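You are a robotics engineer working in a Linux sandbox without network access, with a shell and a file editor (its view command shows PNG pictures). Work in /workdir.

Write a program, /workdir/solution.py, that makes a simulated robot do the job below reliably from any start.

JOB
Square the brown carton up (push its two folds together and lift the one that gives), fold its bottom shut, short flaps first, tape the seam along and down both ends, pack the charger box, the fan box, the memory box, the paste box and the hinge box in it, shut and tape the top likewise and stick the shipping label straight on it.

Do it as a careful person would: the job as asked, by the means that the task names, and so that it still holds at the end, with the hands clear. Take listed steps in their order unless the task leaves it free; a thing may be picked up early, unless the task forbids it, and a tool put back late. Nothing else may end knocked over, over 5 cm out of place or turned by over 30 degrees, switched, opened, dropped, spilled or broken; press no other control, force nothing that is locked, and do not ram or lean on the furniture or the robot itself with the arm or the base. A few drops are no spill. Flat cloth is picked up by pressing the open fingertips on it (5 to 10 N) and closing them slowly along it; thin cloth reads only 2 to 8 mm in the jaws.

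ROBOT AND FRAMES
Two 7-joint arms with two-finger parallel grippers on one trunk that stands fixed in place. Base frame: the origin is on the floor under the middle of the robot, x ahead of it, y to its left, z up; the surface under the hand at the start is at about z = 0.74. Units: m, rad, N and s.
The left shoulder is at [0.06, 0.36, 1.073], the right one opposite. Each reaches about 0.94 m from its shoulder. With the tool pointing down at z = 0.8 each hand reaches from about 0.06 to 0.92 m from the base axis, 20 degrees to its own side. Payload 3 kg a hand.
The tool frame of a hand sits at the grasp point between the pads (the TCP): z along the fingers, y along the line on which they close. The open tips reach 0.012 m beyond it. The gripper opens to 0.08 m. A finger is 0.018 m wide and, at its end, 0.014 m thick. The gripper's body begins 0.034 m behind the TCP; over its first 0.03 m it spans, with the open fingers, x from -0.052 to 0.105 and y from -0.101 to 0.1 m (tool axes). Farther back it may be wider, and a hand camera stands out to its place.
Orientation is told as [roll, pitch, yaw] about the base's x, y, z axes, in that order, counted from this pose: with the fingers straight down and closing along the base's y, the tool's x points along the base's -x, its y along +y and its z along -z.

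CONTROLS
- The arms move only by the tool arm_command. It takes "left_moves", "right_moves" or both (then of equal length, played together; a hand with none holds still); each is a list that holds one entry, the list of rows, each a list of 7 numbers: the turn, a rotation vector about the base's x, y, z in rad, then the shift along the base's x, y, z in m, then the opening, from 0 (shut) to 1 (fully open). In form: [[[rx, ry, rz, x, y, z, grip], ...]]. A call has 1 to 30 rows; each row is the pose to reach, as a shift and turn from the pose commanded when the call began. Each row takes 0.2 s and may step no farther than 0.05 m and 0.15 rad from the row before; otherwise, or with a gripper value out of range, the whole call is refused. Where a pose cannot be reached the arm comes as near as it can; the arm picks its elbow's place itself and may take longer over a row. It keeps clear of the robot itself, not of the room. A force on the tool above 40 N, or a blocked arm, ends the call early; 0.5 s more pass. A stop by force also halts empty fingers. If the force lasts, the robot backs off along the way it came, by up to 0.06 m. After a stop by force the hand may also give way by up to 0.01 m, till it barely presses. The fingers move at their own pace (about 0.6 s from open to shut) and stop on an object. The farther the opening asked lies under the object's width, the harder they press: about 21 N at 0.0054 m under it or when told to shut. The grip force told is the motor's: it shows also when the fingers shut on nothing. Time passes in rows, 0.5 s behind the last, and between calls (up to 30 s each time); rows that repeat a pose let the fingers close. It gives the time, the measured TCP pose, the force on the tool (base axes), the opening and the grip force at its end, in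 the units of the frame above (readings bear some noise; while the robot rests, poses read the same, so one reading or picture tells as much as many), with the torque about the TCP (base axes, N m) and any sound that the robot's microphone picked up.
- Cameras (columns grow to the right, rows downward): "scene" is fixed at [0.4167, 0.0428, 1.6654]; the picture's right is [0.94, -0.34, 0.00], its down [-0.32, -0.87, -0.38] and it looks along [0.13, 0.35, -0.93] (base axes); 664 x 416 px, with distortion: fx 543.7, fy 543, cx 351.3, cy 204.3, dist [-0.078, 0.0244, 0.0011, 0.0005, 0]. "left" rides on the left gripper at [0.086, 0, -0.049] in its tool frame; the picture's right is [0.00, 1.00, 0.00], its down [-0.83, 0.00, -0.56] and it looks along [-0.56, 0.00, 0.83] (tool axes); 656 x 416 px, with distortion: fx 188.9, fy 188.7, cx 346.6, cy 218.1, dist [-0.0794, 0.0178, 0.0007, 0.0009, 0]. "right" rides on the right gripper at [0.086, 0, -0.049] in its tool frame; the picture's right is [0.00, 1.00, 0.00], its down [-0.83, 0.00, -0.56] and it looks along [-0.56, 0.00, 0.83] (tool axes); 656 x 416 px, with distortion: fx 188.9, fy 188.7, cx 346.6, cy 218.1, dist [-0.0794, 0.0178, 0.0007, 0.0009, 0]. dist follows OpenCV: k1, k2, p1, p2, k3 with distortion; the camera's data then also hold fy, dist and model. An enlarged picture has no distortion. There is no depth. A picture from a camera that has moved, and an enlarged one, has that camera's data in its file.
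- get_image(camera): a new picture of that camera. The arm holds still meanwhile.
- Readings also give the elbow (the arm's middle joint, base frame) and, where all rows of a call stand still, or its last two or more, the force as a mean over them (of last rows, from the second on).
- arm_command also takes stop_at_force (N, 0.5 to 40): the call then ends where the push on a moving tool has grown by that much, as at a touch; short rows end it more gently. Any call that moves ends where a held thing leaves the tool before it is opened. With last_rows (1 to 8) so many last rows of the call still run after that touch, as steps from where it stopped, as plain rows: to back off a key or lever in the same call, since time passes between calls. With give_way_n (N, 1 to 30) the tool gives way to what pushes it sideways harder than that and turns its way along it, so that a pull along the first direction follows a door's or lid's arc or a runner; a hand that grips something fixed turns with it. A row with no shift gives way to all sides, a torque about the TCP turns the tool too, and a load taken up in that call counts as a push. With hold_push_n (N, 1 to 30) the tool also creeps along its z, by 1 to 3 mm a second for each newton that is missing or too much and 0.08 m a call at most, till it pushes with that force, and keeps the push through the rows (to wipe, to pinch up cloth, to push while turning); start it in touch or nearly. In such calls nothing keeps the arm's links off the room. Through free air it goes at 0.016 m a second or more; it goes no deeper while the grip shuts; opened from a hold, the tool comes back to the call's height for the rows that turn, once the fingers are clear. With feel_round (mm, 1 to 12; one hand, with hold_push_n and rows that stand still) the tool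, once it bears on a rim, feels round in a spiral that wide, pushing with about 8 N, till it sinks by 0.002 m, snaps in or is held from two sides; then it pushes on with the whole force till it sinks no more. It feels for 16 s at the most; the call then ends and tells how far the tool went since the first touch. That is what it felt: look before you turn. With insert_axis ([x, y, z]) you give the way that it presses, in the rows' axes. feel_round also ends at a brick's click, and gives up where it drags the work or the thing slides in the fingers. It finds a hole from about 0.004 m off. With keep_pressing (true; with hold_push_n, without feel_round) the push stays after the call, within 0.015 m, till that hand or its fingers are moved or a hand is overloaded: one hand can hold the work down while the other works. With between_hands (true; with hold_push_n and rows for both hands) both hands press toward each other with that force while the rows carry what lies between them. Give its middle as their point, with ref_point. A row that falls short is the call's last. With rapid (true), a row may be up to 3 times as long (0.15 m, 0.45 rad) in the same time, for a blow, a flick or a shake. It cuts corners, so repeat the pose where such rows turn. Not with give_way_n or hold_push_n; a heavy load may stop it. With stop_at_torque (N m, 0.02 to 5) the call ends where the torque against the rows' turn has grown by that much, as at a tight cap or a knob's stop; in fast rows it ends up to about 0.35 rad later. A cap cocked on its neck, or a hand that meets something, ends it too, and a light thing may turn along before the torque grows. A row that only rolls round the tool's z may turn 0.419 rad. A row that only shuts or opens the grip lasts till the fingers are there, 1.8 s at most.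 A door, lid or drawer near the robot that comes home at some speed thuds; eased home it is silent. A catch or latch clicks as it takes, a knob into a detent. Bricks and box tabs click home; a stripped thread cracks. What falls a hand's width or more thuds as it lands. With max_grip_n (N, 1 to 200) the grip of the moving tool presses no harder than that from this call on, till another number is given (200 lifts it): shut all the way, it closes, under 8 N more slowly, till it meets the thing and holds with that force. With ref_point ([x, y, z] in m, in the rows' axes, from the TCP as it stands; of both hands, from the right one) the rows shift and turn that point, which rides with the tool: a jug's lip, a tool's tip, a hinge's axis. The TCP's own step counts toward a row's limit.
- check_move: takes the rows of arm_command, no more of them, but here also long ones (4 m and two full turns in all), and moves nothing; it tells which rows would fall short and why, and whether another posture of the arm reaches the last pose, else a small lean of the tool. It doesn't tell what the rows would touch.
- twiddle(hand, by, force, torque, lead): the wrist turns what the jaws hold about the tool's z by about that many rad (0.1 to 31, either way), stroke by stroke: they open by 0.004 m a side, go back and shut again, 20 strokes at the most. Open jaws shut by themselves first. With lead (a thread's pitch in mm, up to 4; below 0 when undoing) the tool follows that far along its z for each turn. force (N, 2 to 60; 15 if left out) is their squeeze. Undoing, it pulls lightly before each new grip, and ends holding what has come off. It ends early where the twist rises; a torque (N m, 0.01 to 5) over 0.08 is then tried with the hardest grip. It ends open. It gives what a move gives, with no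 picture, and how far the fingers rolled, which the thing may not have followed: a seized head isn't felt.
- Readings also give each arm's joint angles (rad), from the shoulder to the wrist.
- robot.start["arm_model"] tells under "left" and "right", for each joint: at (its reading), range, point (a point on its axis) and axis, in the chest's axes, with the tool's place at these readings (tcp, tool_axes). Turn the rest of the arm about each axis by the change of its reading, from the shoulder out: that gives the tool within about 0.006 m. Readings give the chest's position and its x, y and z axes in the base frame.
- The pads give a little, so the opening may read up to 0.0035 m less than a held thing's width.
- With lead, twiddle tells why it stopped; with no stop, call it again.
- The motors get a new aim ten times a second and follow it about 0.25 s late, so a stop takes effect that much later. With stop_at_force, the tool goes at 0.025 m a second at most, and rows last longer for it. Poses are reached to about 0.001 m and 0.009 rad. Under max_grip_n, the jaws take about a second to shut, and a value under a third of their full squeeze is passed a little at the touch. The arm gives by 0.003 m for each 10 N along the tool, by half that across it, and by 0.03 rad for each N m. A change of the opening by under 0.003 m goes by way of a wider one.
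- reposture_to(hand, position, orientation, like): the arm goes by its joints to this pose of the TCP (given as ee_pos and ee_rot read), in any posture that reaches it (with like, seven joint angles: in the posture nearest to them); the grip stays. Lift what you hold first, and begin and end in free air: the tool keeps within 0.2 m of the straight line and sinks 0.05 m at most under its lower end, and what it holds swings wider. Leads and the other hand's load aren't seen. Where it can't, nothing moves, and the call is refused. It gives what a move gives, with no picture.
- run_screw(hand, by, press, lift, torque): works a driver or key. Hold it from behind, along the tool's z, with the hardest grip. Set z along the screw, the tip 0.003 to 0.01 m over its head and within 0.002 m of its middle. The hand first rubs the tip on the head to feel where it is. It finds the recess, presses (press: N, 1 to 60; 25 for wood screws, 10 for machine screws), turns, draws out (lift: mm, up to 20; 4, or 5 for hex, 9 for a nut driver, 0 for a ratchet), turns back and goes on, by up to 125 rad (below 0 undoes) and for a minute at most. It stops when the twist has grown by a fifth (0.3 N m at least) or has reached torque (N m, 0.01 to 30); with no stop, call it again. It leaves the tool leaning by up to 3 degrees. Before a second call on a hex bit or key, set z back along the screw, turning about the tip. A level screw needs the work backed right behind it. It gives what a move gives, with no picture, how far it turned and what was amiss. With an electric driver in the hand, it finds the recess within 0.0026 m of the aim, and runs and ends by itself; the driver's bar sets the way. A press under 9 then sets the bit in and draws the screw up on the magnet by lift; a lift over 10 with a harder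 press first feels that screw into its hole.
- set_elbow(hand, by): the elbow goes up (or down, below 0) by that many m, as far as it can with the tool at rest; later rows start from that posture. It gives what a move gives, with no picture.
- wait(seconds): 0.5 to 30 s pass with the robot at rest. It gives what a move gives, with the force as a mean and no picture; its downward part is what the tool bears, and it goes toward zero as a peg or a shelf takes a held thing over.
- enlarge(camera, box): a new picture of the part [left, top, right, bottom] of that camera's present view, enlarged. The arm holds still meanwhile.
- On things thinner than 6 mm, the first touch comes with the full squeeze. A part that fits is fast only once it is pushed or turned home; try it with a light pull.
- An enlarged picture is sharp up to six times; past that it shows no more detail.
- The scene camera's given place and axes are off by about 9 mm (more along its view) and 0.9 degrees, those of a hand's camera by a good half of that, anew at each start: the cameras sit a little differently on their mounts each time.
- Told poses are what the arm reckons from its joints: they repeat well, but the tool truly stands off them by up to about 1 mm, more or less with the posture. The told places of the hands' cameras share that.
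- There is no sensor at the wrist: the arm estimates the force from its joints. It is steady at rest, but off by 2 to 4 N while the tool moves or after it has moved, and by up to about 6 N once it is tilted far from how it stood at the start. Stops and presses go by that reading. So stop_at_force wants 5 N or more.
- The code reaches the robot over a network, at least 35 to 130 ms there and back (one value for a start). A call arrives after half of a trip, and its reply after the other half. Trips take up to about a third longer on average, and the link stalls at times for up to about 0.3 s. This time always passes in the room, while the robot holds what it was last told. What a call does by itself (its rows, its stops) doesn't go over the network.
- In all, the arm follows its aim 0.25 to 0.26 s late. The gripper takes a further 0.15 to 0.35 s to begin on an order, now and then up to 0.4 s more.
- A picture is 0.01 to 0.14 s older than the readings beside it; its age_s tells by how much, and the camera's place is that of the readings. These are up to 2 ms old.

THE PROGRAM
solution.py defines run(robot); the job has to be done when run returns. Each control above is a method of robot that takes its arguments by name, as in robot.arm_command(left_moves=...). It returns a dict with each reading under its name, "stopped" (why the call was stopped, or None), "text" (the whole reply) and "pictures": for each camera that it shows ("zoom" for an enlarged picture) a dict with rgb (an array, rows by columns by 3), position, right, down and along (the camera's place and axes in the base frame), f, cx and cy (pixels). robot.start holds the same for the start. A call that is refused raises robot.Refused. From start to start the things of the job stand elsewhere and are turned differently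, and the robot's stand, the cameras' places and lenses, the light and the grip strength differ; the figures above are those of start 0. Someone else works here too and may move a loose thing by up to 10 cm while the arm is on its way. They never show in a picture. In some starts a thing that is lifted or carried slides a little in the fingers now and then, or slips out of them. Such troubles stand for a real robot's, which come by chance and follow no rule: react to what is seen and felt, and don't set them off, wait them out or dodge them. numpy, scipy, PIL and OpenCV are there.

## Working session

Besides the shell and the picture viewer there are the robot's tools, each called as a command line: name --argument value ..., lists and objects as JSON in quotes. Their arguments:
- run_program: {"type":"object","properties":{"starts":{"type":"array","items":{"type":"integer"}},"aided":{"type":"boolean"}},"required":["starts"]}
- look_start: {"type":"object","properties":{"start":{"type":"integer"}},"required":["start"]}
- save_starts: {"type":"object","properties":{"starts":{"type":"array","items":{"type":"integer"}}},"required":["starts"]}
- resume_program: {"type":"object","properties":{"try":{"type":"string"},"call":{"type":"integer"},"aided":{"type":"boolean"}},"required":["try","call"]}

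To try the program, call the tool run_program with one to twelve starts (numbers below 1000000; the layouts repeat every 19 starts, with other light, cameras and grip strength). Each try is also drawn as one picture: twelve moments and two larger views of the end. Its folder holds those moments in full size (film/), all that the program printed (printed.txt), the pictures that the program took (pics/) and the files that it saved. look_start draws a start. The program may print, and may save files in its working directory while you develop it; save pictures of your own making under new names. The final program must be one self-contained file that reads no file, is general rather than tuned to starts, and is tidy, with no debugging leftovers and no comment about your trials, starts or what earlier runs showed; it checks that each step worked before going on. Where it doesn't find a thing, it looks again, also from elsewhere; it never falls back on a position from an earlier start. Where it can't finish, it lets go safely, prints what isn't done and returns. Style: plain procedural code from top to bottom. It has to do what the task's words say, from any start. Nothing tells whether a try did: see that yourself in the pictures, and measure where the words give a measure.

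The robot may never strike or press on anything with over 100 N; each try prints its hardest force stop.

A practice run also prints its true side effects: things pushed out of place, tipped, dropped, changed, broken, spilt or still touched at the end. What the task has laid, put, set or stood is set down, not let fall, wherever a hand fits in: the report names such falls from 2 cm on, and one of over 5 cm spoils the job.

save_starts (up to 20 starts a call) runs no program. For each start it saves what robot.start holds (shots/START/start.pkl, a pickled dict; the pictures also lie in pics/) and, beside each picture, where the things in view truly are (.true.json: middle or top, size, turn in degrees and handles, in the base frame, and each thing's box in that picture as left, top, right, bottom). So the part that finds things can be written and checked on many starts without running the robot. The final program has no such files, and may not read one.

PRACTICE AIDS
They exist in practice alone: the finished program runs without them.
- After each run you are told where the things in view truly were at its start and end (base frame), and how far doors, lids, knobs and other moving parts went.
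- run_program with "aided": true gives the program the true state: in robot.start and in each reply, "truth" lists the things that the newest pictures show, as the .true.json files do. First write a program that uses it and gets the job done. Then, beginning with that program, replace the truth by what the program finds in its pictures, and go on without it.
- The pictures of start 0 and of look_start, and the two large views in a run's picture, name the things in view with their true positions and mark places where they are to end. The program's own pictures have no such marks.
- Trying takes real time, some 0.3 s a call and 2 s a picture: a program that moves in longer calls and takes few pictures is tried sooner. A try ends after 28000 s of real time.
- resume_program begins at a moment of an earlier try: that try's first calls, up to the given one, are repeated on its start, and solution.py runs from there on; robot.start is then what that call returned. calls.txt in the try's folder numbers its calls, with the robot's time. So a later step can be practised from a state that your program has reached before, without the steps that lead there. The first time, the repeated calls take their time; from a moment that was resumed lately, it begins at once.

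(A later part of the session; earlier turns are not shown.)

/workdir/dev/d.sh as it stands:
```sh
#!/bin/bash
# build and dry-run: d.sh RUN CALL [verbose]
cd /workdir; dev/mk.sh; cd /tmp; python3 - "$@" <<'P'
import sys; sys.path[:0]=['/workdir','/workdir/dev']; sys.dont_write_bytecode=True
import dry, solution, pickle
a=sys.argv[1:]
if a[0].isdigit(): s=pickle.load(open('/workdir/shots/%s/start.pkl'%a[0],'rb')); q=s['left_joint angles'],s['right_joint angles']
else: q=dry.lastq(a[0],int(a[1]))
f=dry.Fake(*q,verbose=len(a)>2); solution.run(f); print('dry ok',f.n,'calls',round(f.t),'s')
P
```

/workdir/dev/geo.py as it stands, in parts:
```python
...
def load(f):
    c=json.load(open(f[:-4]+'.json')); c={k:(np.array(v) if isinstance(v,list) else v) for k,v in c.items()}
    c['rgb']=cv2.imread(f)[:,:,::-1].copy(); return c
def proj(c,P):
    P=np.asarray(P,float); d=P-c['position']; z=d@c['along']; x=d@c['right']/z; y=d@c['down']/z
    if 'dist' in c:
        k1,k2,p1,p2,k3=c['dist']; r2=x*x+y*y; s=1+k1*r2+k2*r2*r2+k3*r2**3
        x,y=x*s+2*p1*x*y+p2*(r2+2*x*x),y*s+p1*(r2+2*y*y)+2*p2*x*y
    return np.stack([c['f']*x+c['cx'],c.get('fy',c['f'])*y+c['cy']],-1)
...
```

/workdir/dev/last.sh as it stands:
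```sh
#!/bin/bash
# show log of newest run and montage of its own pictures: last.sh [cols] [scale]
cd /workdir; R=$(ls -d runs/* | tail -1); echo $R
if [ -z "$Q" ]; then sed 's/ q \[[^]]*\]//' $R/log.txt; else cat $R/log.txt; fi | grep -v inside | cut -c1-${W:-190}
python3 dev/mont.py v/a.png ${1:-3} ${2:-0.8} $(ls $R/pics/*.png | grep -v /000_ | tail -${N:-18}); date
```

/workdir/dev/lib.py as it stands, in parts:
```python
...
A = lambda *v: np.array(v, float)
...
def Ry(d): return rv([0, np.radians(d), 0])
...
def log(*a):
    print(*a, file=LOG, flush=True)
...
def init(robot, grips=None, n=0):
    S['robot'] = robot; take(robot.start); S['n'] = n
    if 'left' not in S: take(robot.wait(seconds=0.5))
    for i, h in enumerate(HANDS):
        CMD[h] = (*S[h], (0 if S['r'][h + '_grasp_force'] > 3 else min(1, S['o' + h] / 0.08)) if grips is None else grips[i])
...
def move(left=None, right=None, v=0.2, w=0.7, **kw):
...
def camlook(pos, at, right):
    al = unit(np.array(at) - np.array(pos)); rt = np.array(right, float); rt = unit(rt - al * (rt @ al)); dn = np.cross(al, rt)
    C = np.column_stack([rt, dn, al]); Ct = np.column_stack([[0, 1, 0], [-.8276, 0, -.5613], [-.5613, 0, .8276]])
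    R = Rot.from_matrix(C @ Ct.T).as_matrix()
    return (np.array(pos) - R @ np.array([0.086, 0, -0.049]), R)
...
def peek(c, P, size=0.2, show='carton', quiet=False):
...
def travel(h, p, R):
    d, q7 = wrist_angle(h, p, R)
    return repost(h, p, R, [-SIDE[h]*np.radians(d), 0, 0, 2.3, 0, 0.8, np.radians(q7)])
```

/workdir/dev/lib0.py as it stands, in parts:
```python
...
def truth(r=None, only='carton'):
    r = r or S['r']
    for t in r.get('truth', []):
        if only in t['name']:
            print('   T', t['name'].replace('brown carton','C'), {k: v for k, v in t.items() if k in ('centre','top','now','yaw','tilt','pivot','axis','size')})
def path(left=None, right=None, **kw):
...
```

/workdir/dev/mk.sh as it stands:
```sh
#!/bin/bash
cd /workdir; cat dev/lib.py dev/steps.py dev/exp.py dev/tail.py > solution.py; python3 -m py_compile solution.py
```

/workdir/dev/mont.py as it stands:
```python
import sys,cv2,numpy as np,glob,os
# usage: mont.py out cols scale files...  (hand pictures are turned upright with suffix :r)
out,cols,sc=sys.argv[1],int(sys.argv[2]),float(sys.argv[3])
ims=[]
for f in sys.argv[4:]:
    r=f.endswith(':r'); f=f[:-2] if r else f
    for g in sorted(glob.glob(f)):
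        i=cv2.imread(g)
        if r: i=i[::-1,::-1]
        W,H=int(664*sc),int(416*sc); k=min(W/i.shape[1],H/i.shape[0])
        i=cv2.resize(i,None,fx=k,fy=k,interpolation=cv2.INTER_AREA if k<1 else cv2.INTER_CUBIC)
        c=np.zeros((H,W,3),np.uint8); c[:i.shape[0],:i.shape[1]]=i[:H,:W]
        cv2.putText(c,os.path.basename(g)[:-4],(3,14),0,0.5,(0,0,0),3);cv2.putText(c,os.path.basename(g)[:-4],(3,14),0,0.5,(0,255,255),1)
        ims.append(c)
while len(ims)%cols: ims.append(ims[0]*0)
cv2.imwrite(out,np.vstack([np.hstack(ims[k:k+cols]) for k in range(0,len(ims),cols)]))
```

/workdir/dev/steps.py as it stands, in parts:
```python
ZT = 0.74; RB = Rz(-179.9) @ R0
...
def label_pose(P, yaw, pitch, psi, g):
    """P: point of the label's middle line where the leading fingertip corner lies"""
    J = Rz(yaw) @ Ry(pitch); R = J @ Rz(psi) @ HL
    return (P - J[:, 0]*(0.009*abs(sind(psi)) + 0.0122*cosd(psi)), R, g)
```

```bash
cd /workdir && N=16 W=150 dev/last.sh 4 0.55 | grep -v " box \[\|peek#\|   C \[" 
```

```text
runs/030_start13
#244 t453 l p [0.385  0.0689 0.8632] err [ 0.2 -0.1  1.9] 0.2 F [1.3, 1.4, 6.6] o 0.0438 
#245 t455 l p [0.3852 0.0689 0.8494] err [ 0.4 -0.1  5.4] 0.2 F [2.6, 2.2, 18.3] o 0.0434 
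#248 t456 r p [ 0.533  -0.1797  1.019 ] err [ 0.   0.3 -0. ] 0.3 F [-1.0, 0.9, -1.4] o 0.0442 
  pic#249 bbf=90.0 btf=90.3 bw=92.5 ftf=90.3 lbf=89.7 ltf=90.4 lw=87.5 rbf=89.7 rtf=90.1
      red tape gun [0.553, -0.16, 0.769] yaw 10.0 tilt 0 [0.74, 0.798]
#250 t458 r p [ 0.5142 -0.1843  0.8103] err [-0.4 -0.3 -0.7] 0.2 F [-1.3, 0.2, -1.6] o 0.0442 
#251 t460 r p [ 0.5149 -0.184   0.7712] err [0.3 0.  0.2] 0.2 F [-1.2, 0.3, 0.5] o 0.0442 
#252 t461 r p [ 0.5145 -0.1842  0.7712] err [-0.1 -0.2  0.2] 0.3 F [0.7, -0.6, 1.0] o 0.0218 
#253 t464 r p [ 0.515  -0.1843  1.0704] err [ 0.4 -0.3 -0.6] 0.4 F [0.8, 0.5, -3.8] o 0.0218 
#254 t468 r p [0.6606 0.0667 1.0787] err [ 1.  -0.3 -0.6] 0.4 F [-1.1, 1.3, -3.4] o 0.0218 
#255 t469 r p [0.6407 0.0674 0.9695] err [1.1 0.4 0.2] 0.3 F [0.5, -0.1, -2.2] o 0.0218 
#256 t470 r p [0.6225 0.0662 0.9771] err [ 2.8 -0.8  0.2] 1.8 F [6.0, 0.0, -5.1] o 0.0218 
     heard rip, snap, rip
   roller [ 0.1273 -0.0008 -0.0429]
#257 t474 r p [0.5677 0.0673 1.0302] err [1.5 0.3 4.1] 0.3 F [1.9, 0.2, 6.4] o 0.0218 
     heard rip, rip
   roller [0.0665 0.001  0.011 ]
#259 t476 l p [0.3734 0.2696 0.9243] err [-0.6  0.6 -0.4] 0.4 F [-0.3, -0.9, -0.8] o 0.0439 
#260 t483 r p [0.3504 0.0673 1.0147] err [1.3 0.3 3. ] 1.0 F [-0.2, 1.2, 5.3] o 0.0218 
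     heard rip, rip, rip, rip, rip
#261 t487 r p [0.2398 0.0674 0.9812] err [1.4 0.4 2.5] 1.3 F [1.8, 2.2, 4.6] o 0.0218 
     heard rip, rip
   roller [-0.1072  0.0005  0.0099]
#262 t490 l p [0.5469 0.0715 0.8682] err [ 0.8  2.5 -0.1] 0.1 F [-0.5, -1.6, -1.1] o 0.0599 
#263 t493 l p [0.5468 0.0713 0.8488] err [0.7 2.3 5.5] 0.2 F [-4.7, 0.6, 12.5] o 0.0599 
#264 t496 r p [0.2224 0.0669 0.8967] err [ 0.3 -0.1 -0. ] 1.0 F [-1.8, 1.1, -1.8] o 0.0218 
     heard rip
   roller [-0.1224  0.0004 -0.0725]
#266 t498 r p [0.2395 0.0672 0.912 ] err [-0.3  0.2  0.3] 0.8 F [-2.2, 1.0, -4.1] o 0.0218 
   roller [-0.1225  0.0005 -0.0718]
#267 t499 r p [0.2547 0.0674 0.9231] err [-1.6  0.4  0.5] 1.1 F [-5.0, 1.4, -2.2] o 0.0218 
   roller [-0.1239  0.0011 -0.0719]
#268 t500 r p [0.2691 0.0681 0.933 ] err [-4.8  1.1  1.3] 1.6 F [-13.1, 0.7, 6.5] o 0.0218 
   roller [-0.128   0.0027 -0.0716]
#269 t501 r p [0.2861 0.0691 0.9421] err [-6.1  2.1  3.2] 1.7 F [-16.5, 1.2, 10.7] o 0.022 
   roller [-0.1296  0.0039 -0.0698]
#270 t502 r p [0.2667 0.0672 0.9372] err [ 0.4  0.2 -0.2] 0.3 F [1.0, 0.5, -3.5] o 0.0218 
   roller [-0.1454 -0.0001 -0.0735]
#271 t505 l p [0.5467 0.1697 0.9928] err [ 0.6  0.7 -0.5] 0.1 F [0.2, -1.1, -1.0] o 0.0599 
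#271 t505 r p [0.2672 0.0172 1.1174] err [0.9 0.2 0. ] 0.3 F [1.6, 0.2, -1.9] o 0.0218 
     heard snap
#272 t510 r p [ 0.5151 -0.184   0.8006] err [ 0.5  0.  -0.4] 0.3 F [-1.1, 0.0, -6.1] o 0.0218 
#273 t512 r p [ 0.5152 -0.184   0.7721] err [0.6 0.  0.1] 0.4 F [0.5, 2.1, -4.4] o 0.0218 
#274 t513 r p [ 0.5151 -0.184   0.7722] err [0.5 0.  0.2] 0.3 F [0.0, 1.6, -0.9] o 0.0439 
#275 t514 r p [ 0.515  -0.1839  0.971 ] err [ 0.4  0.1 -0. ] 0.3 F [-0.9, 2.3, -0.4] o 0.0439 
      red tape gun [0.554, -0.16, 0.769] yaw 10.0 tilt 0 [0.74, 0.798] 
#277 repost left [0.4308 0.4204 0.9443] 
#278 t521 l p [0.4303 0.4605 0.8248] err [-0.1 -0.2  0.1] 0.2 F [-0.9, 2.5, 3.0] o 0.0319 
      shipping label [0.48, 0.459, 0.815] yaw -92.0 tilt 0 [0.814, 0.816] [0.076, 0.114, 0.0]
      label feeder [0.506, 0.458, 0.777] yaw -92.0 tilt 0 [0.74, 0.815] [0.12, 0.118, 0.075]
#281 t522 l p [0.4289 0.4608 0.8342] err [-1.5  0.1  9.5] 1.8 F [-10.0, 3.9, 31.7] o 0.0029 
      shipping label [0.482, 0.459, 0.824] yaw -92.0 tilt 0 [0.815, 0.833] [0.076, 0.114, 0.0]
      label feeder [0.506, 0.458, 0.777] yaw -92.0 tilt 0 [0.74, 0.815] [0.12, 0.118, 0.075]
#284 t524 l p [0.4303 0.4609 0.8448] err [-0.1  0.2  0.1] 0.3 F [-0.6, 2.1, 2.7] o 0.0003 
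      shipping label [0.481, 0.459, 0.83] yaw -92.0 tilt 7 [0.815, 0.845] [0.076, 0.114, 0.0]
      label feeder [0.506, 0.458, 0.777] yaw -92.0 tilt 0 [0.74, 0.815] [0.12, 0.118, 0.075]
#287 t526 l p [0.4306 0.4608 0.8746] err [ 0.2  0.1 -0.1] 0.4 F [0.4, 2.2, 0.9] o 0.0003 
      shipping label [0.478, 0.458, 0.845] yaw -92.0 tilt 32 [0.815, 0.875] [0.076, 0.114, 0.0]
      label feeder [0.506, 0.458, 0.777] yaw -92.0 tilt 0 [0.74, 0.815] [0.12, 0.118, 0.075]
#290 t528 l p [0.4305 0.4606 0.9146] err [ 0.1 -0.1 -0.1] 0.3 F [-0.2, 2.5, 1.2] o 0.0003 
      shipping label [0.467, 0.459, 0.872] yaw -92.0 tilt 51 [0.829, 0.915] [0.076, 0.114, 0.0]
      label feeder [0.506, 0.458, 0.777] yaw -92.0 tilt 0 [0.74, 0.815] [0.12, 0.118, 0.075]
#293 t531 l p [0.4305 0.4607 0.9649] err [ 0.1 -0.   0.2] 0.3 F [0.1, 1.9, 0.9] o 0.0003 
      shipping label [0.467, 0.459, 0.922] yaw -92.0 tilt 51 [0.88, 0.965] [0.076, 0.114, 0.0]
      label feeder [0.506, 0.458, 0.777] yaw -92.0 tilt 0 [0.74, 0.815] [0.12, 0.118, 0.075]
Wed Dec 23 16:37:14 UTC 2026
```

View /workdir/v/a.png

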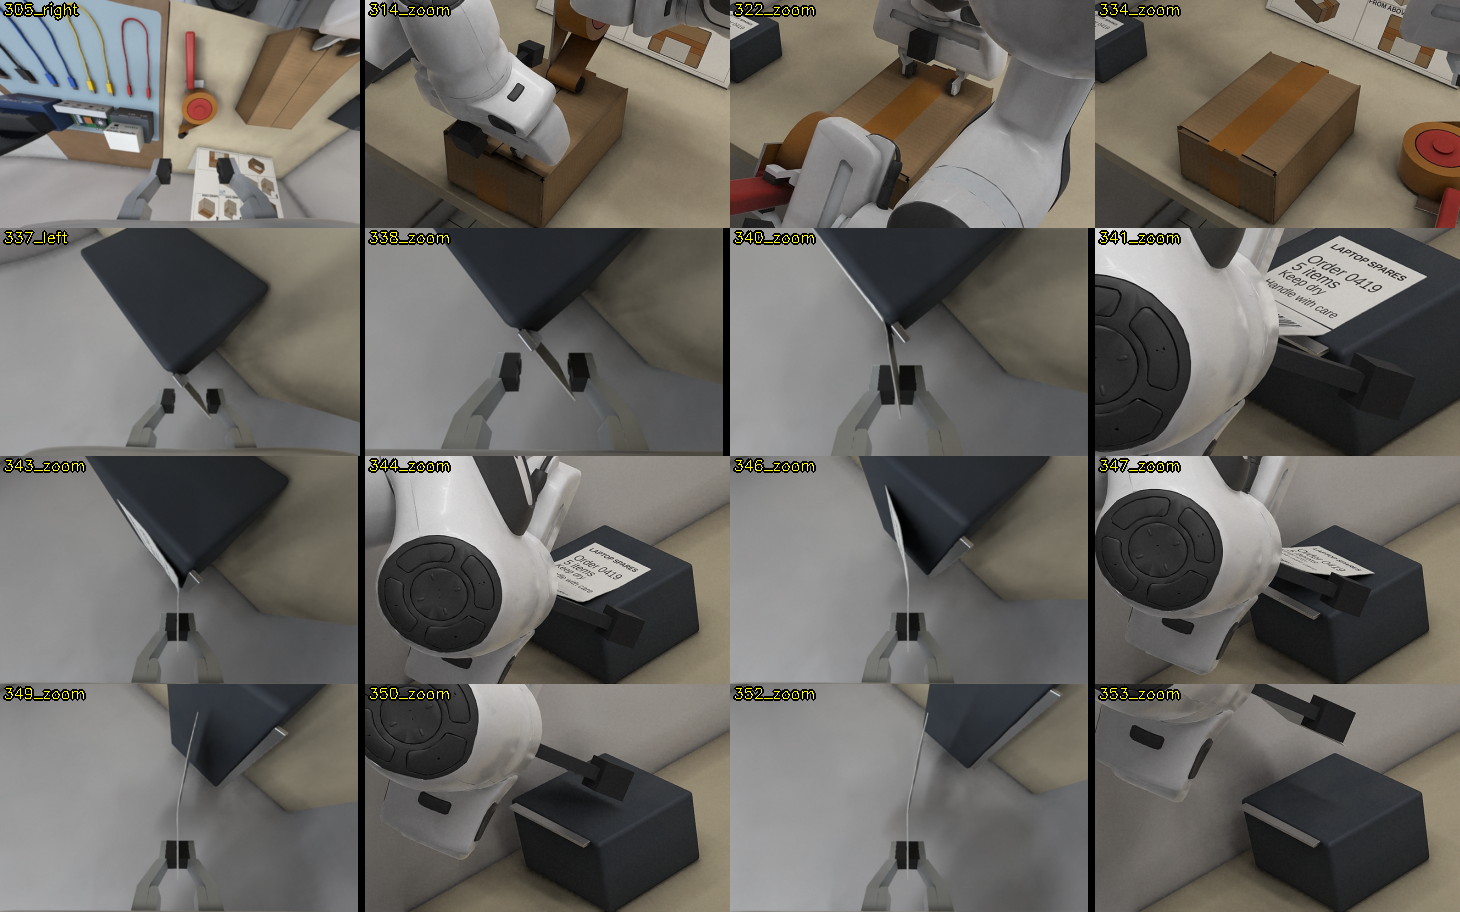

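```bash
cd /workdir
cat > dev/exp.py <<'E'
def run(robot):
    init(robot, (0, .55), 293)
    c = A(0.487, 0.071, ZT); top = 0.8347
    travel('right', *camlook(c + A(0.23, -0.08, 0.17), c + A(0.11, 0, 0.06), A(-.5, -1, 0))); peek('right', c + A(0.11, 0, 0.06), 0.2, quiet=True)
    travel('right', *camlook(c + A(0.0, -0.24, 0.17), c + A(0, 0.0, 0.05), -X)); 
    E = A(c[0] + 0.057, c[1] + 0.036, top + 0.0005)
    def K(a, pitch, g=0, back=0): return label_pose(E + Ry(a) @ A(-0.076, 0, 0) + Ry(pitch) @ A(-0.021 - back, 0, 0), 0, pitch, 40, g)
    def see(): peek('right', E + A(-0.057, 0, 0.02), 0.25, show='label'); peek('left', E + A(-0.057, 0, 0.02), 0.2, quiet=True)
    k = K(53, 40)
    move(left=(k[0] + 0.03*Z, k[1])); move(left=k, v=0.03); see()
    move(left=[K(40, 42), K(30, 50), K(20, 58)], v=0.03); see()
    move(left=[K(10, 65), K(0, 70)], v=0.03); see()
    move(left=[K(0, 70, .12)]*2); see()
    move(left=K(0, 70, .12, 0.03), v=0.02); see()
E
dev/d.sh 030_start13 293 v
```

```text
#1 run:343 repost l joint 0.097 q4 [-0.3 -0.4  0.1  2.9 -2.   0.6 -2.7] [ 0.5  0.7  0.1  1.5  0.3  1.1 -2.2]
#2 run:344 repost l joint 0.097 q4 [-0.3 -0.4  0.1  2.9 -2.   0.6 -2.7] [ 0.5  0.1  0.1  2.4  1.   0.5 -1.9]
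#3 run:349  l joint 0.095 q4; arms 0.021 flange/wrist [ 0.2  0.2  0.7  2.3 -1.2  1.3 -2.7] [ 0.5  0.1  0.1  2.4  1.   0.5 -1.9]
#4 run:349  arms 0.023 flange/wrist [ 0.2  0.3  0.7  2.3 -1.3  1.4 -2.6] [ 0.5  0.1  0.1  2.4  1.   0.5 -1.9]
#5 run:350  arms 0.012 flange/wrist [ 0.1  0.3  0.7  2.3 -1.1  1.3 -2.9] [ 0.5  0.1  0.1  2.4  1.   0.5 -1.9]
#6 run:351  arms 0.001 flange/wrist [ 0.1  0.4  0.7  2.2 -1.   1.3 -3.1] [ 0.5  0.1  0.1  2.4  1.   0.5 -1.9]
#7 run:352  arms 0.001 flange/wrist [ 0.1  0.4  0.7  2.2 -1.   1.3 -3.1] [ 0.5  0.1  0.1  2.4  1.   0.5 -1.9]
#8 run:353  arms -0.015 flange/wrist [ 0.1  0.3  0.8  2.3 -0.9  1.3 -3.1] [ 0.5  0.1  0.1  2.4  1.   0.5 -1.9]
dry ok 8 calls 17 s
```

```bash
cd /workdir && sed -i "s/c + A(0.0, -0.24, 0.17), c + A(0, 0.0, 0.05), -X/c + A(0.14, -0.27, 0.2), c + A(0, 0.0, 0.03), A(-1, -.5, 0)/" dev/exp.py && dev/d.sh 030_start13 293
```

```text
#1 run:343 repost l joint 0.097 q4
#2 run:344 repost l joint 0.097 q4
#3 run:349  l joint 0.095 q4
dry ok 8 calls 17 s
```

resume_program --try "030_start13" --call 293 --aided true

```text
start 13: the program ran to its end; ended at 551 s after 21 calls; force stops 0; side effects: none; picture: runs/031_start13/film.png
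truly, at the start (base frame, m): brown carton middle [0.477, 0.163, 0.742], turned -69.0 degrees; charger box middle [0.714, 0.407, 0.755], turned -72.0 degrees; brown carton inside top [0.44, 0.149, 0.818], turned -69.0 degrees; fan box middle [0.739, 0.224, 0.751], turned -98.0 degrees; memory box middle [0.667, 0.14, 0.749], turned -83.0 degrees; paste box middle [0.739, 0.104, 0.752], turned -70.0 degrees; hinge box middle [0.735, -0.013, 0.752], turned 29.0 degrees; shipping label middle [0.48, 0.459, 0.815], turned -92.0 degrees; label feeder middle [0.506, 0.458, 0.777], turned -92.0 degrees; brown carton left top flap middle [0.538, 0.225, 0.748], turned to 0.0 degrees (shut 90.0, open 0.0); brown carton left wall middle [0.464, 0.196, 0.748], turned to 2.0 degrees (shut 90.0, open 0.0); brown carton back top flap middle [0.609, 0.054, 0.751], turned to 0.0 degrees (shut 90.0, open 0.0); brown carton front top flap middle [0.555, 0.194, 0.742], turned to 0.0 degrees (shut 90.0, open 0.0); brown carton left bottom flap middle [0.389, 0.167, 0.748], turned to 0.0 degrees (shut 90.0, open 0.0); brown carton back wall middle [0.531, 0.024, 0.751], turned to 178.0 degrees (shut 90.0, open 0.0); red tape gun middle [0.552, -0.161, 0.769], turned 10.0 degrees
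truly, at the end (base frame, m): brown carton middle [0.484, 0.147, 0.787], turned -1.0 degrees; shipping label middle [0.486, 0.107, 0.835], turned -90.0 degrees; brown carton front top flap middle [0.483, 0.109, 0.833], turned to 90.3 degrees (shut 90.0, open 0.0); brown carton left top flap middle [0.412, 0.073, 0.829], turned to 90.3 degrees (shut 90.0, open 0.0); brown carton back top flap middle [0.489, 0.032, 0.833], turned to 90.2 degrees (shut 90.0, open 0.0); brown carton left wall middle [0.374, 0.072, 0.787], turned to 87.5 degrees (shut 90.0, open 0.0); brown carton right top flap middle [0.56, 0.068, 0.829], turned to 90.0 degrees (shut 90.0, open 0.0); brown carton back wall middle [0.488, -0.006, 0.787], turned to 92.5 degrees (shut 90.0, open 0.0); red tape gun middle [0.554, -0.16, 0.769], turned 10.0 degrees; brown carton right wall middle [0.598, 0.069, 0.787], turned to 87.5 degrees (shut 90.0, open 0.0); red plug middle [0.578, -0.311, 0.745], turned -90.0 degrees; red lead middle [0.469, -0.342, 0.743]; red plug middle [0.578, -0.373, 0.745], turned -90.0 degrees; label feeder middle [0.506, 0.458, 0.777], turned -92.0 degrees; carton leaflet middle [0.912, 0.099, 0.873], turned -95.0 degrees
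truly, parts that move: brown carton left top flap turns from 90 (shut) to 0 (open) degrees: 0 at the start, 0 to 90.4 on the way, 90.3 at the end; brown carton left wall turns from 90 (shut) to 0 (open) degrees: 2 at the start, 2 to 87.5 on the way, 87.5 at the end; brown carton back top flap turns from 90 (shut) to 0 (open) degrees: 0 at the start, 0 to 90.3 on the way, 90.2 at the end; brown carton front top flap turns from 90 (shut) to 0 (open) degrees: 0 at the start, 0 to 90.3 on the way, 90.3 at the end; brown carton left bottom flap turns from 90 (shut) to 0 (open) degrees: 0 at the start, 0 to 89.7 on the way, 89.7 at the end; brown carton back wall turns from 90 (shut) to 0 (open) degrees: 178 at the start, 92.5 to 178 on the way, 92.5 at the end; brown carton right top flap turns from 90 (shut) to 0 (open) degrees: 89.1 at the start, 89.1 to 90.2 on the way, 90 at the end; brown carton back bottom flap turns from 90 (shut) to 0 (open) degrees: 90 at the start, 90 to 90 on the way, 90 at the end
```

```bash
cd /workdir && N=13 W=150 dev/last.sh 4 0.55 | grep -v " box \[\|peek#\|   C \[\|feeder" 
```

```text
runs/031_start13
#294 repost right [0.6344 0.0428 0.8914] 
#297 repost right [ 0.582  -0.1113  0.9352] 
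#298 t539 l p [0.4704 0.1067 0.949 ] err [-0.2 -0.3 -0.1] 0.1 F [-1.8, 2.1, 1.9] o 0.0003 
#299 t542 l p [0.4705 0.1075 0.9196] err [-0.1  0.5  0.5] 0.0 F [-0.8, 0.5, 2.3] o 0.0003 
      shipping label [0.507, 0.107, 0.877] yaw -90.0 tilt 51 [0.835, 0.919] [0.076, 0.114, 0.0]
#303 t544 l p [0.4534 0.1072 0.8921] err [-0.   0.2  0.3] 0.1 F [-0.7, 0.8, 3.1] o 0.0003 
      shipping label [0.498, 0.107, 0.863] yaw -90.0 tilt 30 [0.834, 0.892] [0.076, 0.114, 0.0]
#306 t546 l p [0.4549 0.1068 0.8708] err [-0.7 -0.2  1.6] 0.6 F [-3.4, -0.6, 7.1] o 0.0003 
      shipping label [0.498, 0.107, 0.853] yaw -90.0 tilt 0 [0.834, 0.871] [0.076, 0.114, 0.0]
#309 t548 l p [0.4548 0.1068 0.8709] err [-0.8 -0.2  1.7] 0.6 F [-1.5, 0.8, 1.5] o 0.0087 
      shipping label [0.497, 0.107, 0.852] yaw -90.0 tilt 0 [0.835, 0.869] [0.076, 0.114, 0.0]
#312 t550 l p [0.4453 0.1073 0.8978] err [-0.1  0.3  0.5] 0.2 F [-0.5, 2.3, 0.3] o 0.0087 
      shipping label [0.486, 0.107, 0.835] yaw -90.0 tilt 0 [0.835, 0.836] [0.076, 0.114, 0.0]
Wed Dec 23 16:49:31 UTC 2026
```

View /workdir/v/a.png

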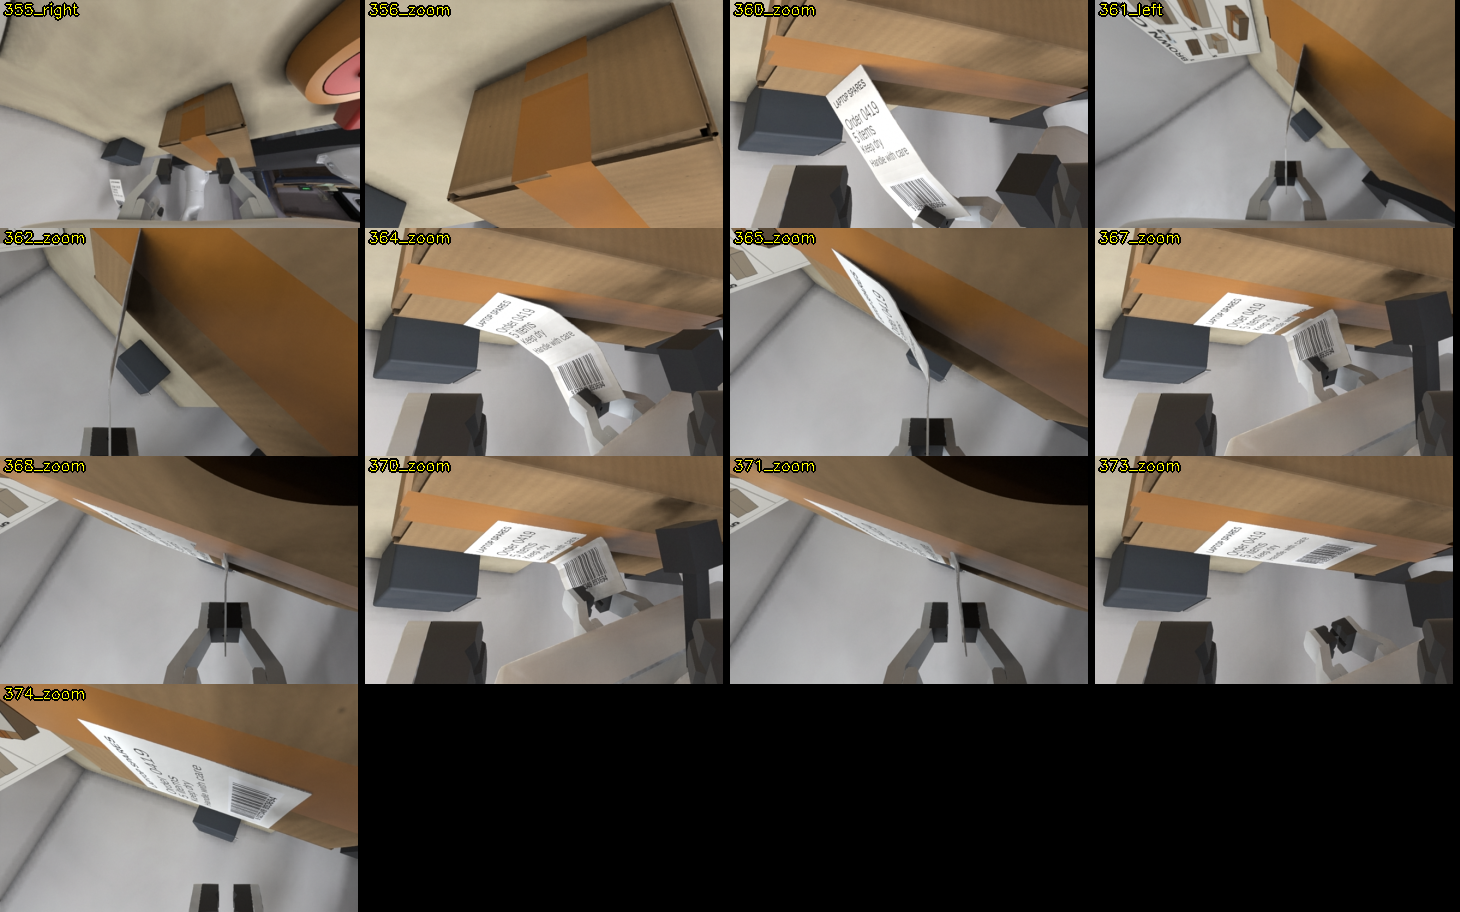

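```bash
cd /workdir && cp dev/exp.py dev/exp_label.py
python3 - <<'E'
import sys,pickle; sys.path.insert(0,'dev')
from geo import *
np.set_printoptions(precision=2,suppress=True,linewidth=220)
ims=[]
for s in range(12):
    V=pickle.load(open('runs/024_start%d/survey.pkl'%s,'rb'))
    T={}
    for v in V:
        for t in v['truth']: T[t['name']]=t
    g=np.array(T['red tape gun']['centre'])
    for v in V[:2]:
        def col(P,r=3):
            u,w=np.round(proj(v,P)).astype(int)
            if not(3<u<652 and 3<w<412): return np.full(3,np.nan)
            return np.median(v['rgb'][w-r:w+r+1,u-r:u+r+1].reshape(-1,3),0)
        tb=col(g+[-.1,.09,-.029]); ca=col(np.r_[T['brown carton']['centre'][:2],.75]); lb=col(np.array(T['shipping label']['centre'])+[-.012,0,0],1) if 'shipping label' in T else 0
        ch=lambda c:np.log([c[0]/c[1],c[1]/c[2]])
        print(s,v['hand'][0],'table',tb,ch(tb),'carton',ca,ch(ca),'label',lb)
    if s in (0,2,3,5,8,11): ims.append(V[0 if s%2==0 else 1]['rgb'])
cv2.imwrite('v/b.png',np.vstack([np.hstack(ims[i:i+2]) for i in (0,2,4)])[:,:,::-1])
E
```

```text
Traceback (most recent call last):
  File "<stdin>", line 16, in <module>
KeyError: 'brown carton'
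```

View /workdir/v/b.png

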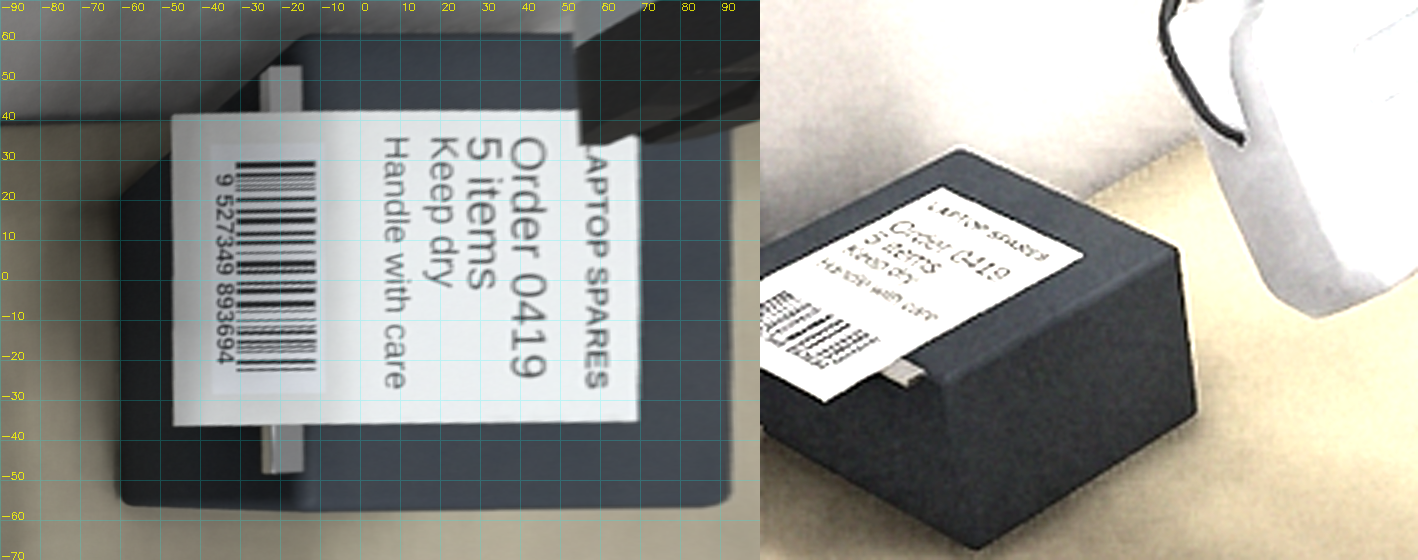

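```bash
cd /workdir && cat > dev/truth.py <<'E'
"""TRUTH[layout][name] = (x, y, yaw) in the solution's own conventions"""
import json,glob,pickle,os,numpy as np
F='/workdir/dev/truth.pkl'
def build():
    out={}
    for s in range(19):
        T={}
        for f in glob.glob('/workdir/shots/%d/**/*.true.json'%s,recursive=True):
            d=json.load(open(f)); d=d if isinstance(d,list) else d.get('things',d)
            for t in d: T[t['name']]=t
        if s<12:
            for v in pickle.load(open('/workdir/runs/024_start%d/survey.pkl'%s,'rb')):
                for t in v['truth']: T[t['name']]=t
        o={}
        for n in ('charger','fan','memory','paste','hinge'):
            if n+' box' in T: t=T[n+' box']; o[n]=(*t['centre'][:2],t['yaw'])
        t=T['red tape gun']; o['gun']=(*t['centre'][:2],t['yaw'])
        t=T['shipping label']; o['label']=(*t['centre'][:2],t['yaw']+90)
        t=T['brown carton inside']; a=np.radians(t['yaw']+90); o['flat']=(t['top'][0]+.04*np.cos(a)+.075*np.sin(a),t['top'][1]+.04*np.sin(a)-.075*np.cos(a),t['yaw']+90)
        if 'carton leaflet' in T: t=T['carton leaflet']; o['leaflet']=(*t['centre'][:2],t['yaw']+90)
        out[s]=o
    out[13]['leaflet']=(.912,.099,-5)
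    pickle.dump(out,open(F,'wb'))
if not os.path.exists(F): build()
TRUTH=pickle.load(open(F,'rb'))
E
python3 - <<'E'
import sys,pickle; sys.path.insert(0,'dev')
from geo import *
from truth import TRUTH
print({s:[n for n in ('charger','fan','memory','paste','hinge','leaflet') if n not in T] for s,T in TRUTH.items()})
np.set_printoptions(precision=2,suppress=True,linewidth=220)
ims=[]
for s in range(12):
    V=pickle.load(open('runs/024_start%d/survey.pkl'%s,'rb')); T=TRUTH[s]
    for v in V[:2]:
        def col(P,r=3):
            u,w=np.round(proj(v,P)).astype(int)
            if not(3<u<652 and 3<w<412): return np.full(3,np.nan)
            return np.median(v['rgb'][w-r:w+r+1,u-r:u+r+1].reshape(-1,3),0)
        tb=col([T['gun'][0]+.2,T['gun'][1]+.07,.74]); ca=col([*T['flat'][:2],.75]); lb=col([T['label'][0]-.012,T['label'][1],.815],1)
        ch=lambda c:np.log([c[0]/c[1],c[1]/c[2]])
        print(s,v['hand'][0],tb.astype(int),ch(tb),'carton',ca.astype(int),ch(ca)-ch(tb),'label',lb.astype(int),ch(lb)-ch(tb))
    if s in (0,3,8,11): ims.append(V[0 if s%2==0 else 1]['rgb'])
cv2.imwrite('v/b.png',np.vstack([np.hstack(ims[i:i+2]) for i in (0,2)])[:,:,::-1])
E
```

```text
{0: ['leaflet'], 1: [], 2: ['leaflet'], 3: ['leaflet'], 4: ['leaflet'], 5: [], 6: ['leaflet'], 7: ['leaflet'], 8: ['leaflet'], 9: [], 10: ['leaflet'], 11: ['leaflet'], 12: ['leaflet'], 13: [], 14: ['leaflet'], 15: ['leaflet'], 16: ['leaflet'], 17: ['leaflet'], 18: ['leaflet']}
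0 l [160 150 128] [0.06 0.16] carton [116  92  64] [0.17 0.2 ] label [171 168 163] [-0.05 -0.13]
0 r [169 161 139] [0.05 0.15] carton [123  99  72] [0.17 0.17] label [-9223372036854775808 -9223372036854775808 -9223372036854775808] [nan nan]
1 l [142 137 114] [0.04 0.18] carton [114  94  65] [0.16 0.19] label [176 180 173] [-0.06 -0.14]
1 r [142 134 110] [0.06 0.2 ] carton [114  92  62] [0.16 0.2 ] label [178 178 168] [-0.06 -0.14]
2 l [172 164 137] [0.05 0.18] carton [113  92  63] [0.16 0.2 ] label [189 189 180] [-0.05 -0.13]
2 r [153 144 121] [0.06 0.17] carton [98 79 54] [0.15 0.21] label [169 168 161] [-0.05 -0.13]
3 l [211 190 153] [0.1  0.22] carton [161 124  82] [0.16 0.2 ] label [245 233 216] [-0.05 -0.14]
3 r [198 183 148] [0.08 0.21] carton [148 117  78] [0.16 0.19] label [225 220 207] [-0.06 -0.15]
4 l [147 137 112] [0.07 0.2 ] carton [115  91  63] [0.16 0.17] label [185 181 174] [-0.05 -0.16]
4 r [159 152 127] [0.05 0.18] carton [123 100  71] [0.16 0.16] label [196 198 194] [-0.06 -0.16]
5 l [199 184 154] [0.08 0.18] carton [140 109  76] [0.17 0.18] label [206 201 193] [-0.05 -0.14]
5 r [190 166 135] [0.14 0.21] carton [136 100  67] [0.17 0.19] label [-9223372036854775808 -9223372036854775808 -9223372036854775808] [nan nan]
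6 l [156 150 129] [0.04 0.15] carton [110  90  64] [0.16 0.19] label [143 144 143] [-0.05 -0.14]
6 r [178 164 136] [0.08 0.19] carton [128 101  69] [0.15 0.19] label [-9223372036854775808 -9223372036854775808 -9223372036854775808] [nan nan]
7 l [184 171 139] [0.07 0.21] carton [130 102  68] [0.17 0.2 ] label [170 166 152] [-0.05 -0.12]
7 r [188 173 139] [0.08 0.22] carton [137 106  72] [0.17 0.17] label [-9223372036854775808 -9223372036854775808 -9223372036854775808] [nan nan]
8 l [138 131 112] [0.05 0.16] carton [101  82  58] [0.16 0.19] label [162 163 160] [-0.06 -0.14]
8 r [146 137 115] [0.06 0.18] carton [107  85  60] [0.17 0.17] label [172 170 165] [-0.05 -0.15]
9 l [209 192 150] [0.08 0.25] carton [139 107  70] [0.18 0.18] label [186 180 163] [-0.05 -0.15]
9 r [186 176 146] [0.06 0.19] carton [122  99  67] [0.15 0.2 ] label [180 180 170] [-0.06 -0.13]
10 l [137 128 102] [0.07 0.23] carton [92 73 48] [0.16 0.19] label [134 132 122] [-0.05 -0.15]
10 r [150 139 110] [0.08 0.23] carton [109  85  57] [0.17 0.17] label [-9223372036854775808 -9223372036854775808 -9223372036854775808] [nan nan]
11 l [148 140 123] [0.06 0.13] carton [103  83  60] [0.16 0.2 ] label [178 178 179] [-0.06 -0.14]
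11 r [167 159 136] [0.05 0.16] carton [116  94  67] [0.16 0.18] label [204 204 200] [-0.05 -0.14]<stdin>:16: RuntimeWarning: invalid value encountered in cast
```

View /workdir/v/b.png

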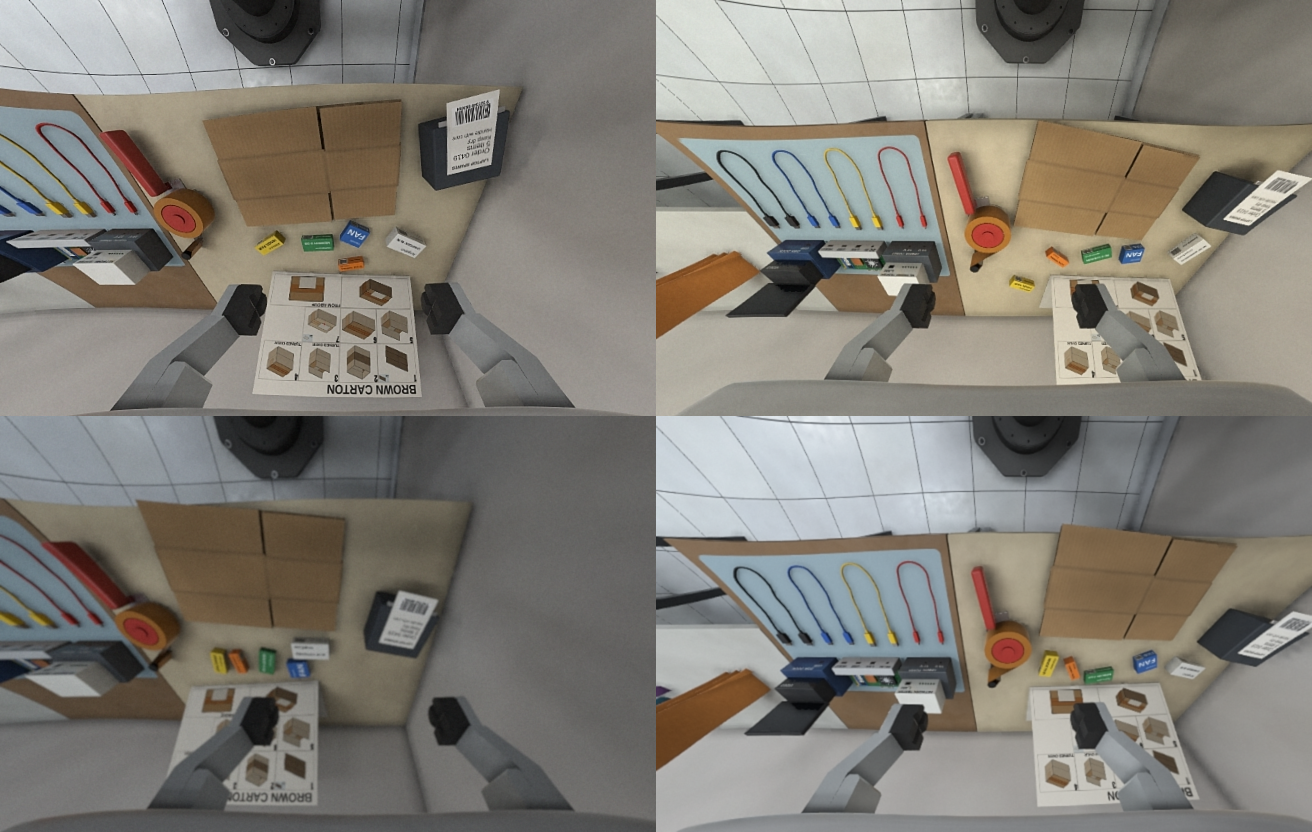

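```bash
cd /workdir
python3 - <<'E'
import sys,pickle; sys.path.insert(0,'dev')
from geo import *
from truth import TRUTH
np.set_printoptions(precision=2,suppress=True,linewidth=220)
B={'memory': (.08, .042, .018), 'paste': (.07, .026, .024), 'charger': (.09, .048, .03), 'fan': (.055, .055, .022), 'hinge': (.075, .034, .024)}
D={}; rng=np.random.default_rng(0)
for s in range(12):
    V=pickle.load(open('runs/024_start%d/survey.pkl'%s,'rb')); T=TRUTH[s]; tb={}
    for v in V[:8]:
        L=np.log(cv2.GaussianBlur(v['rgb'].astype(np.float32),(0,0),.7)+8); H=np.dstack([L[...,:2]-L[...,1:],L.mean(2)])
        def get(pose,P):
            a=np.radians(pose[2]); R=np.array([[np.cos(a),-np.sin(a),0],[np.sin(a),np.cos(a),0],[0,0,1]]); W=np.array(P)@R.T+[*pose[:2],.74]
            if np.linalg.norm(W[0,:2]-v['position'][:2])>.3: return np.zeros((0,3))
            u=np.round(proj(v,W)).astype(int); u=u[(u>0).all(1)&(u<[655,260]).all(1)]; return H[u[:,1],u[:,0]]
        box=lambda l,w,z,x=0,y=0:np.c_[x+rng.uniform(-l,l,40),y+rng.uniform(-w,w,40),np.full(40,z)]
        if v['hand'] not in tb:
            u=np.round(proj(v,[T['gun'][0]+.2,T['gun'][1]+.07,.74])).astype(int); tb[v['hand']]=np.median(H[u[1]-3:u[1]+4,u[0]-3:u[0]+4].reshape(-1,3),0); D.setdefault('tb',[]).append(tb[v['hand']][None])
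        def put(n,h): D.setdefault(n,[]).append(h-tb[v['hand']])
        for n,(l,w,h) in B.items(): put(n,get(T[n],box(l/2-.008,w/2-.008,h/2)))
        put('flat',get(T['flat'],box(.1,.16,.01))); put('label',get(T['label'],box(.045,.028,.075))); put('feeder',get(T['label'],box(.004,.045,.075,.072)))
        put('handle',get(T['gun'],box(.04,.002,.035,-.09,-.017))); put('core',get(T['gun'],box(.015,.015,.058,.036,.0085))); put('roll',get(T['gun'],box(.008,.001,.054,.036,.052)))
        put('table',get(T['gun'],box(.02,.015,0,.25,-.03)))
for n,h in D.items():
    h=np.vstack(h); print(n.ljust(8),len(h),*[np.percentile(h[:,k],[3,20,50,80,97]) for k in range(3)])
E
```

```text
tb       24 [0.04 0.05 0.06 0.08 0.11] [0.13 0.15 0.18 0.21 0.22] [4.89 4.94 5.06 5.16 5.25]
memory   909 [-0.73 -0.62 -0.48 -0.35 -0.22] [-0.01  0.07  0.16  0.23  0.27] [-0.9  -0.7  -0.58 -0.31 -0.09]
paste    880 [0.3  0.41 0.47 0.5  0.53] [0.11 0.33 0.5  0.61 0.69] [-0.85 -0.63 -0.48 -0.37 -0.15]
charger  1159 [-0.06 -0.06 -0.05 -0.05 -0.04] [-0.15 -0.14 -0.13 -0.12 -0.11] [-0.39 -0.13  0.05  0.16  0.3 ]
fan      1000 [-0.54 -0.45 -0.3  -0.17 -0.11] [-0.64 -0.6  -0.48 -0.32 -0.24] [-0.91 -0.57 -0.38 -0.07  0.17]
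hinge    811 [0.04 0.06 0.07 0.07 0.08] [0.32 0.54 0.77 0.87 0.96] [-0.67 -0.47 -0.31 -0.19 -0.06]
flat     1660 [0.13 0.14 0.15 0.15 0.16] [0.13 0.14 0.15 0.17 0.18] [-0.63 -0.53 -0.46 -0.4  -0.33]
label    1807 [-0.06 -0.06 -0.05 -0.05 -0.04] [-0.16 -0.14 -0.13 -0.12 -0.12] [-0.38 -0.13  0.06  0.17  0.26]
feeder   1781 [-0.13 -0.11 -0.1  -0.09 -0.07] [-0.23 -0.22 -0.2  -0.19 -0.17] [-1.16 -1.04 -0.95 -0.88 -0.8 ]
handle   1920 [0.5  0.64 0.72 0.78 0.87] [-0.14 -0.12 -0.1  -0.08 -0.03] [-0.85 -0.65 -0.54 -0.47 -0.31]
core     1751 [0.55 0.69 0.76 0.9  0.94] [-0.13 -0.11 -0.09 -0.06 -0.05] [-0.89 -0.7  -0.63 -0.52 -0.35]
roll     1720 [0.18 0.29 0.33 0.35 0.57] [0.08 0.24 0.42 0.52 0.56] [-0.88 -0.6  -0.51 -0.46 -0.16]
table    741 [-0.01 -0.    0.    0.    0.01] [-0.02 -0.01 -0.01 -0.    0.  ] [-0.17 -0.06 -0.01  0.05  0.1 ]
```

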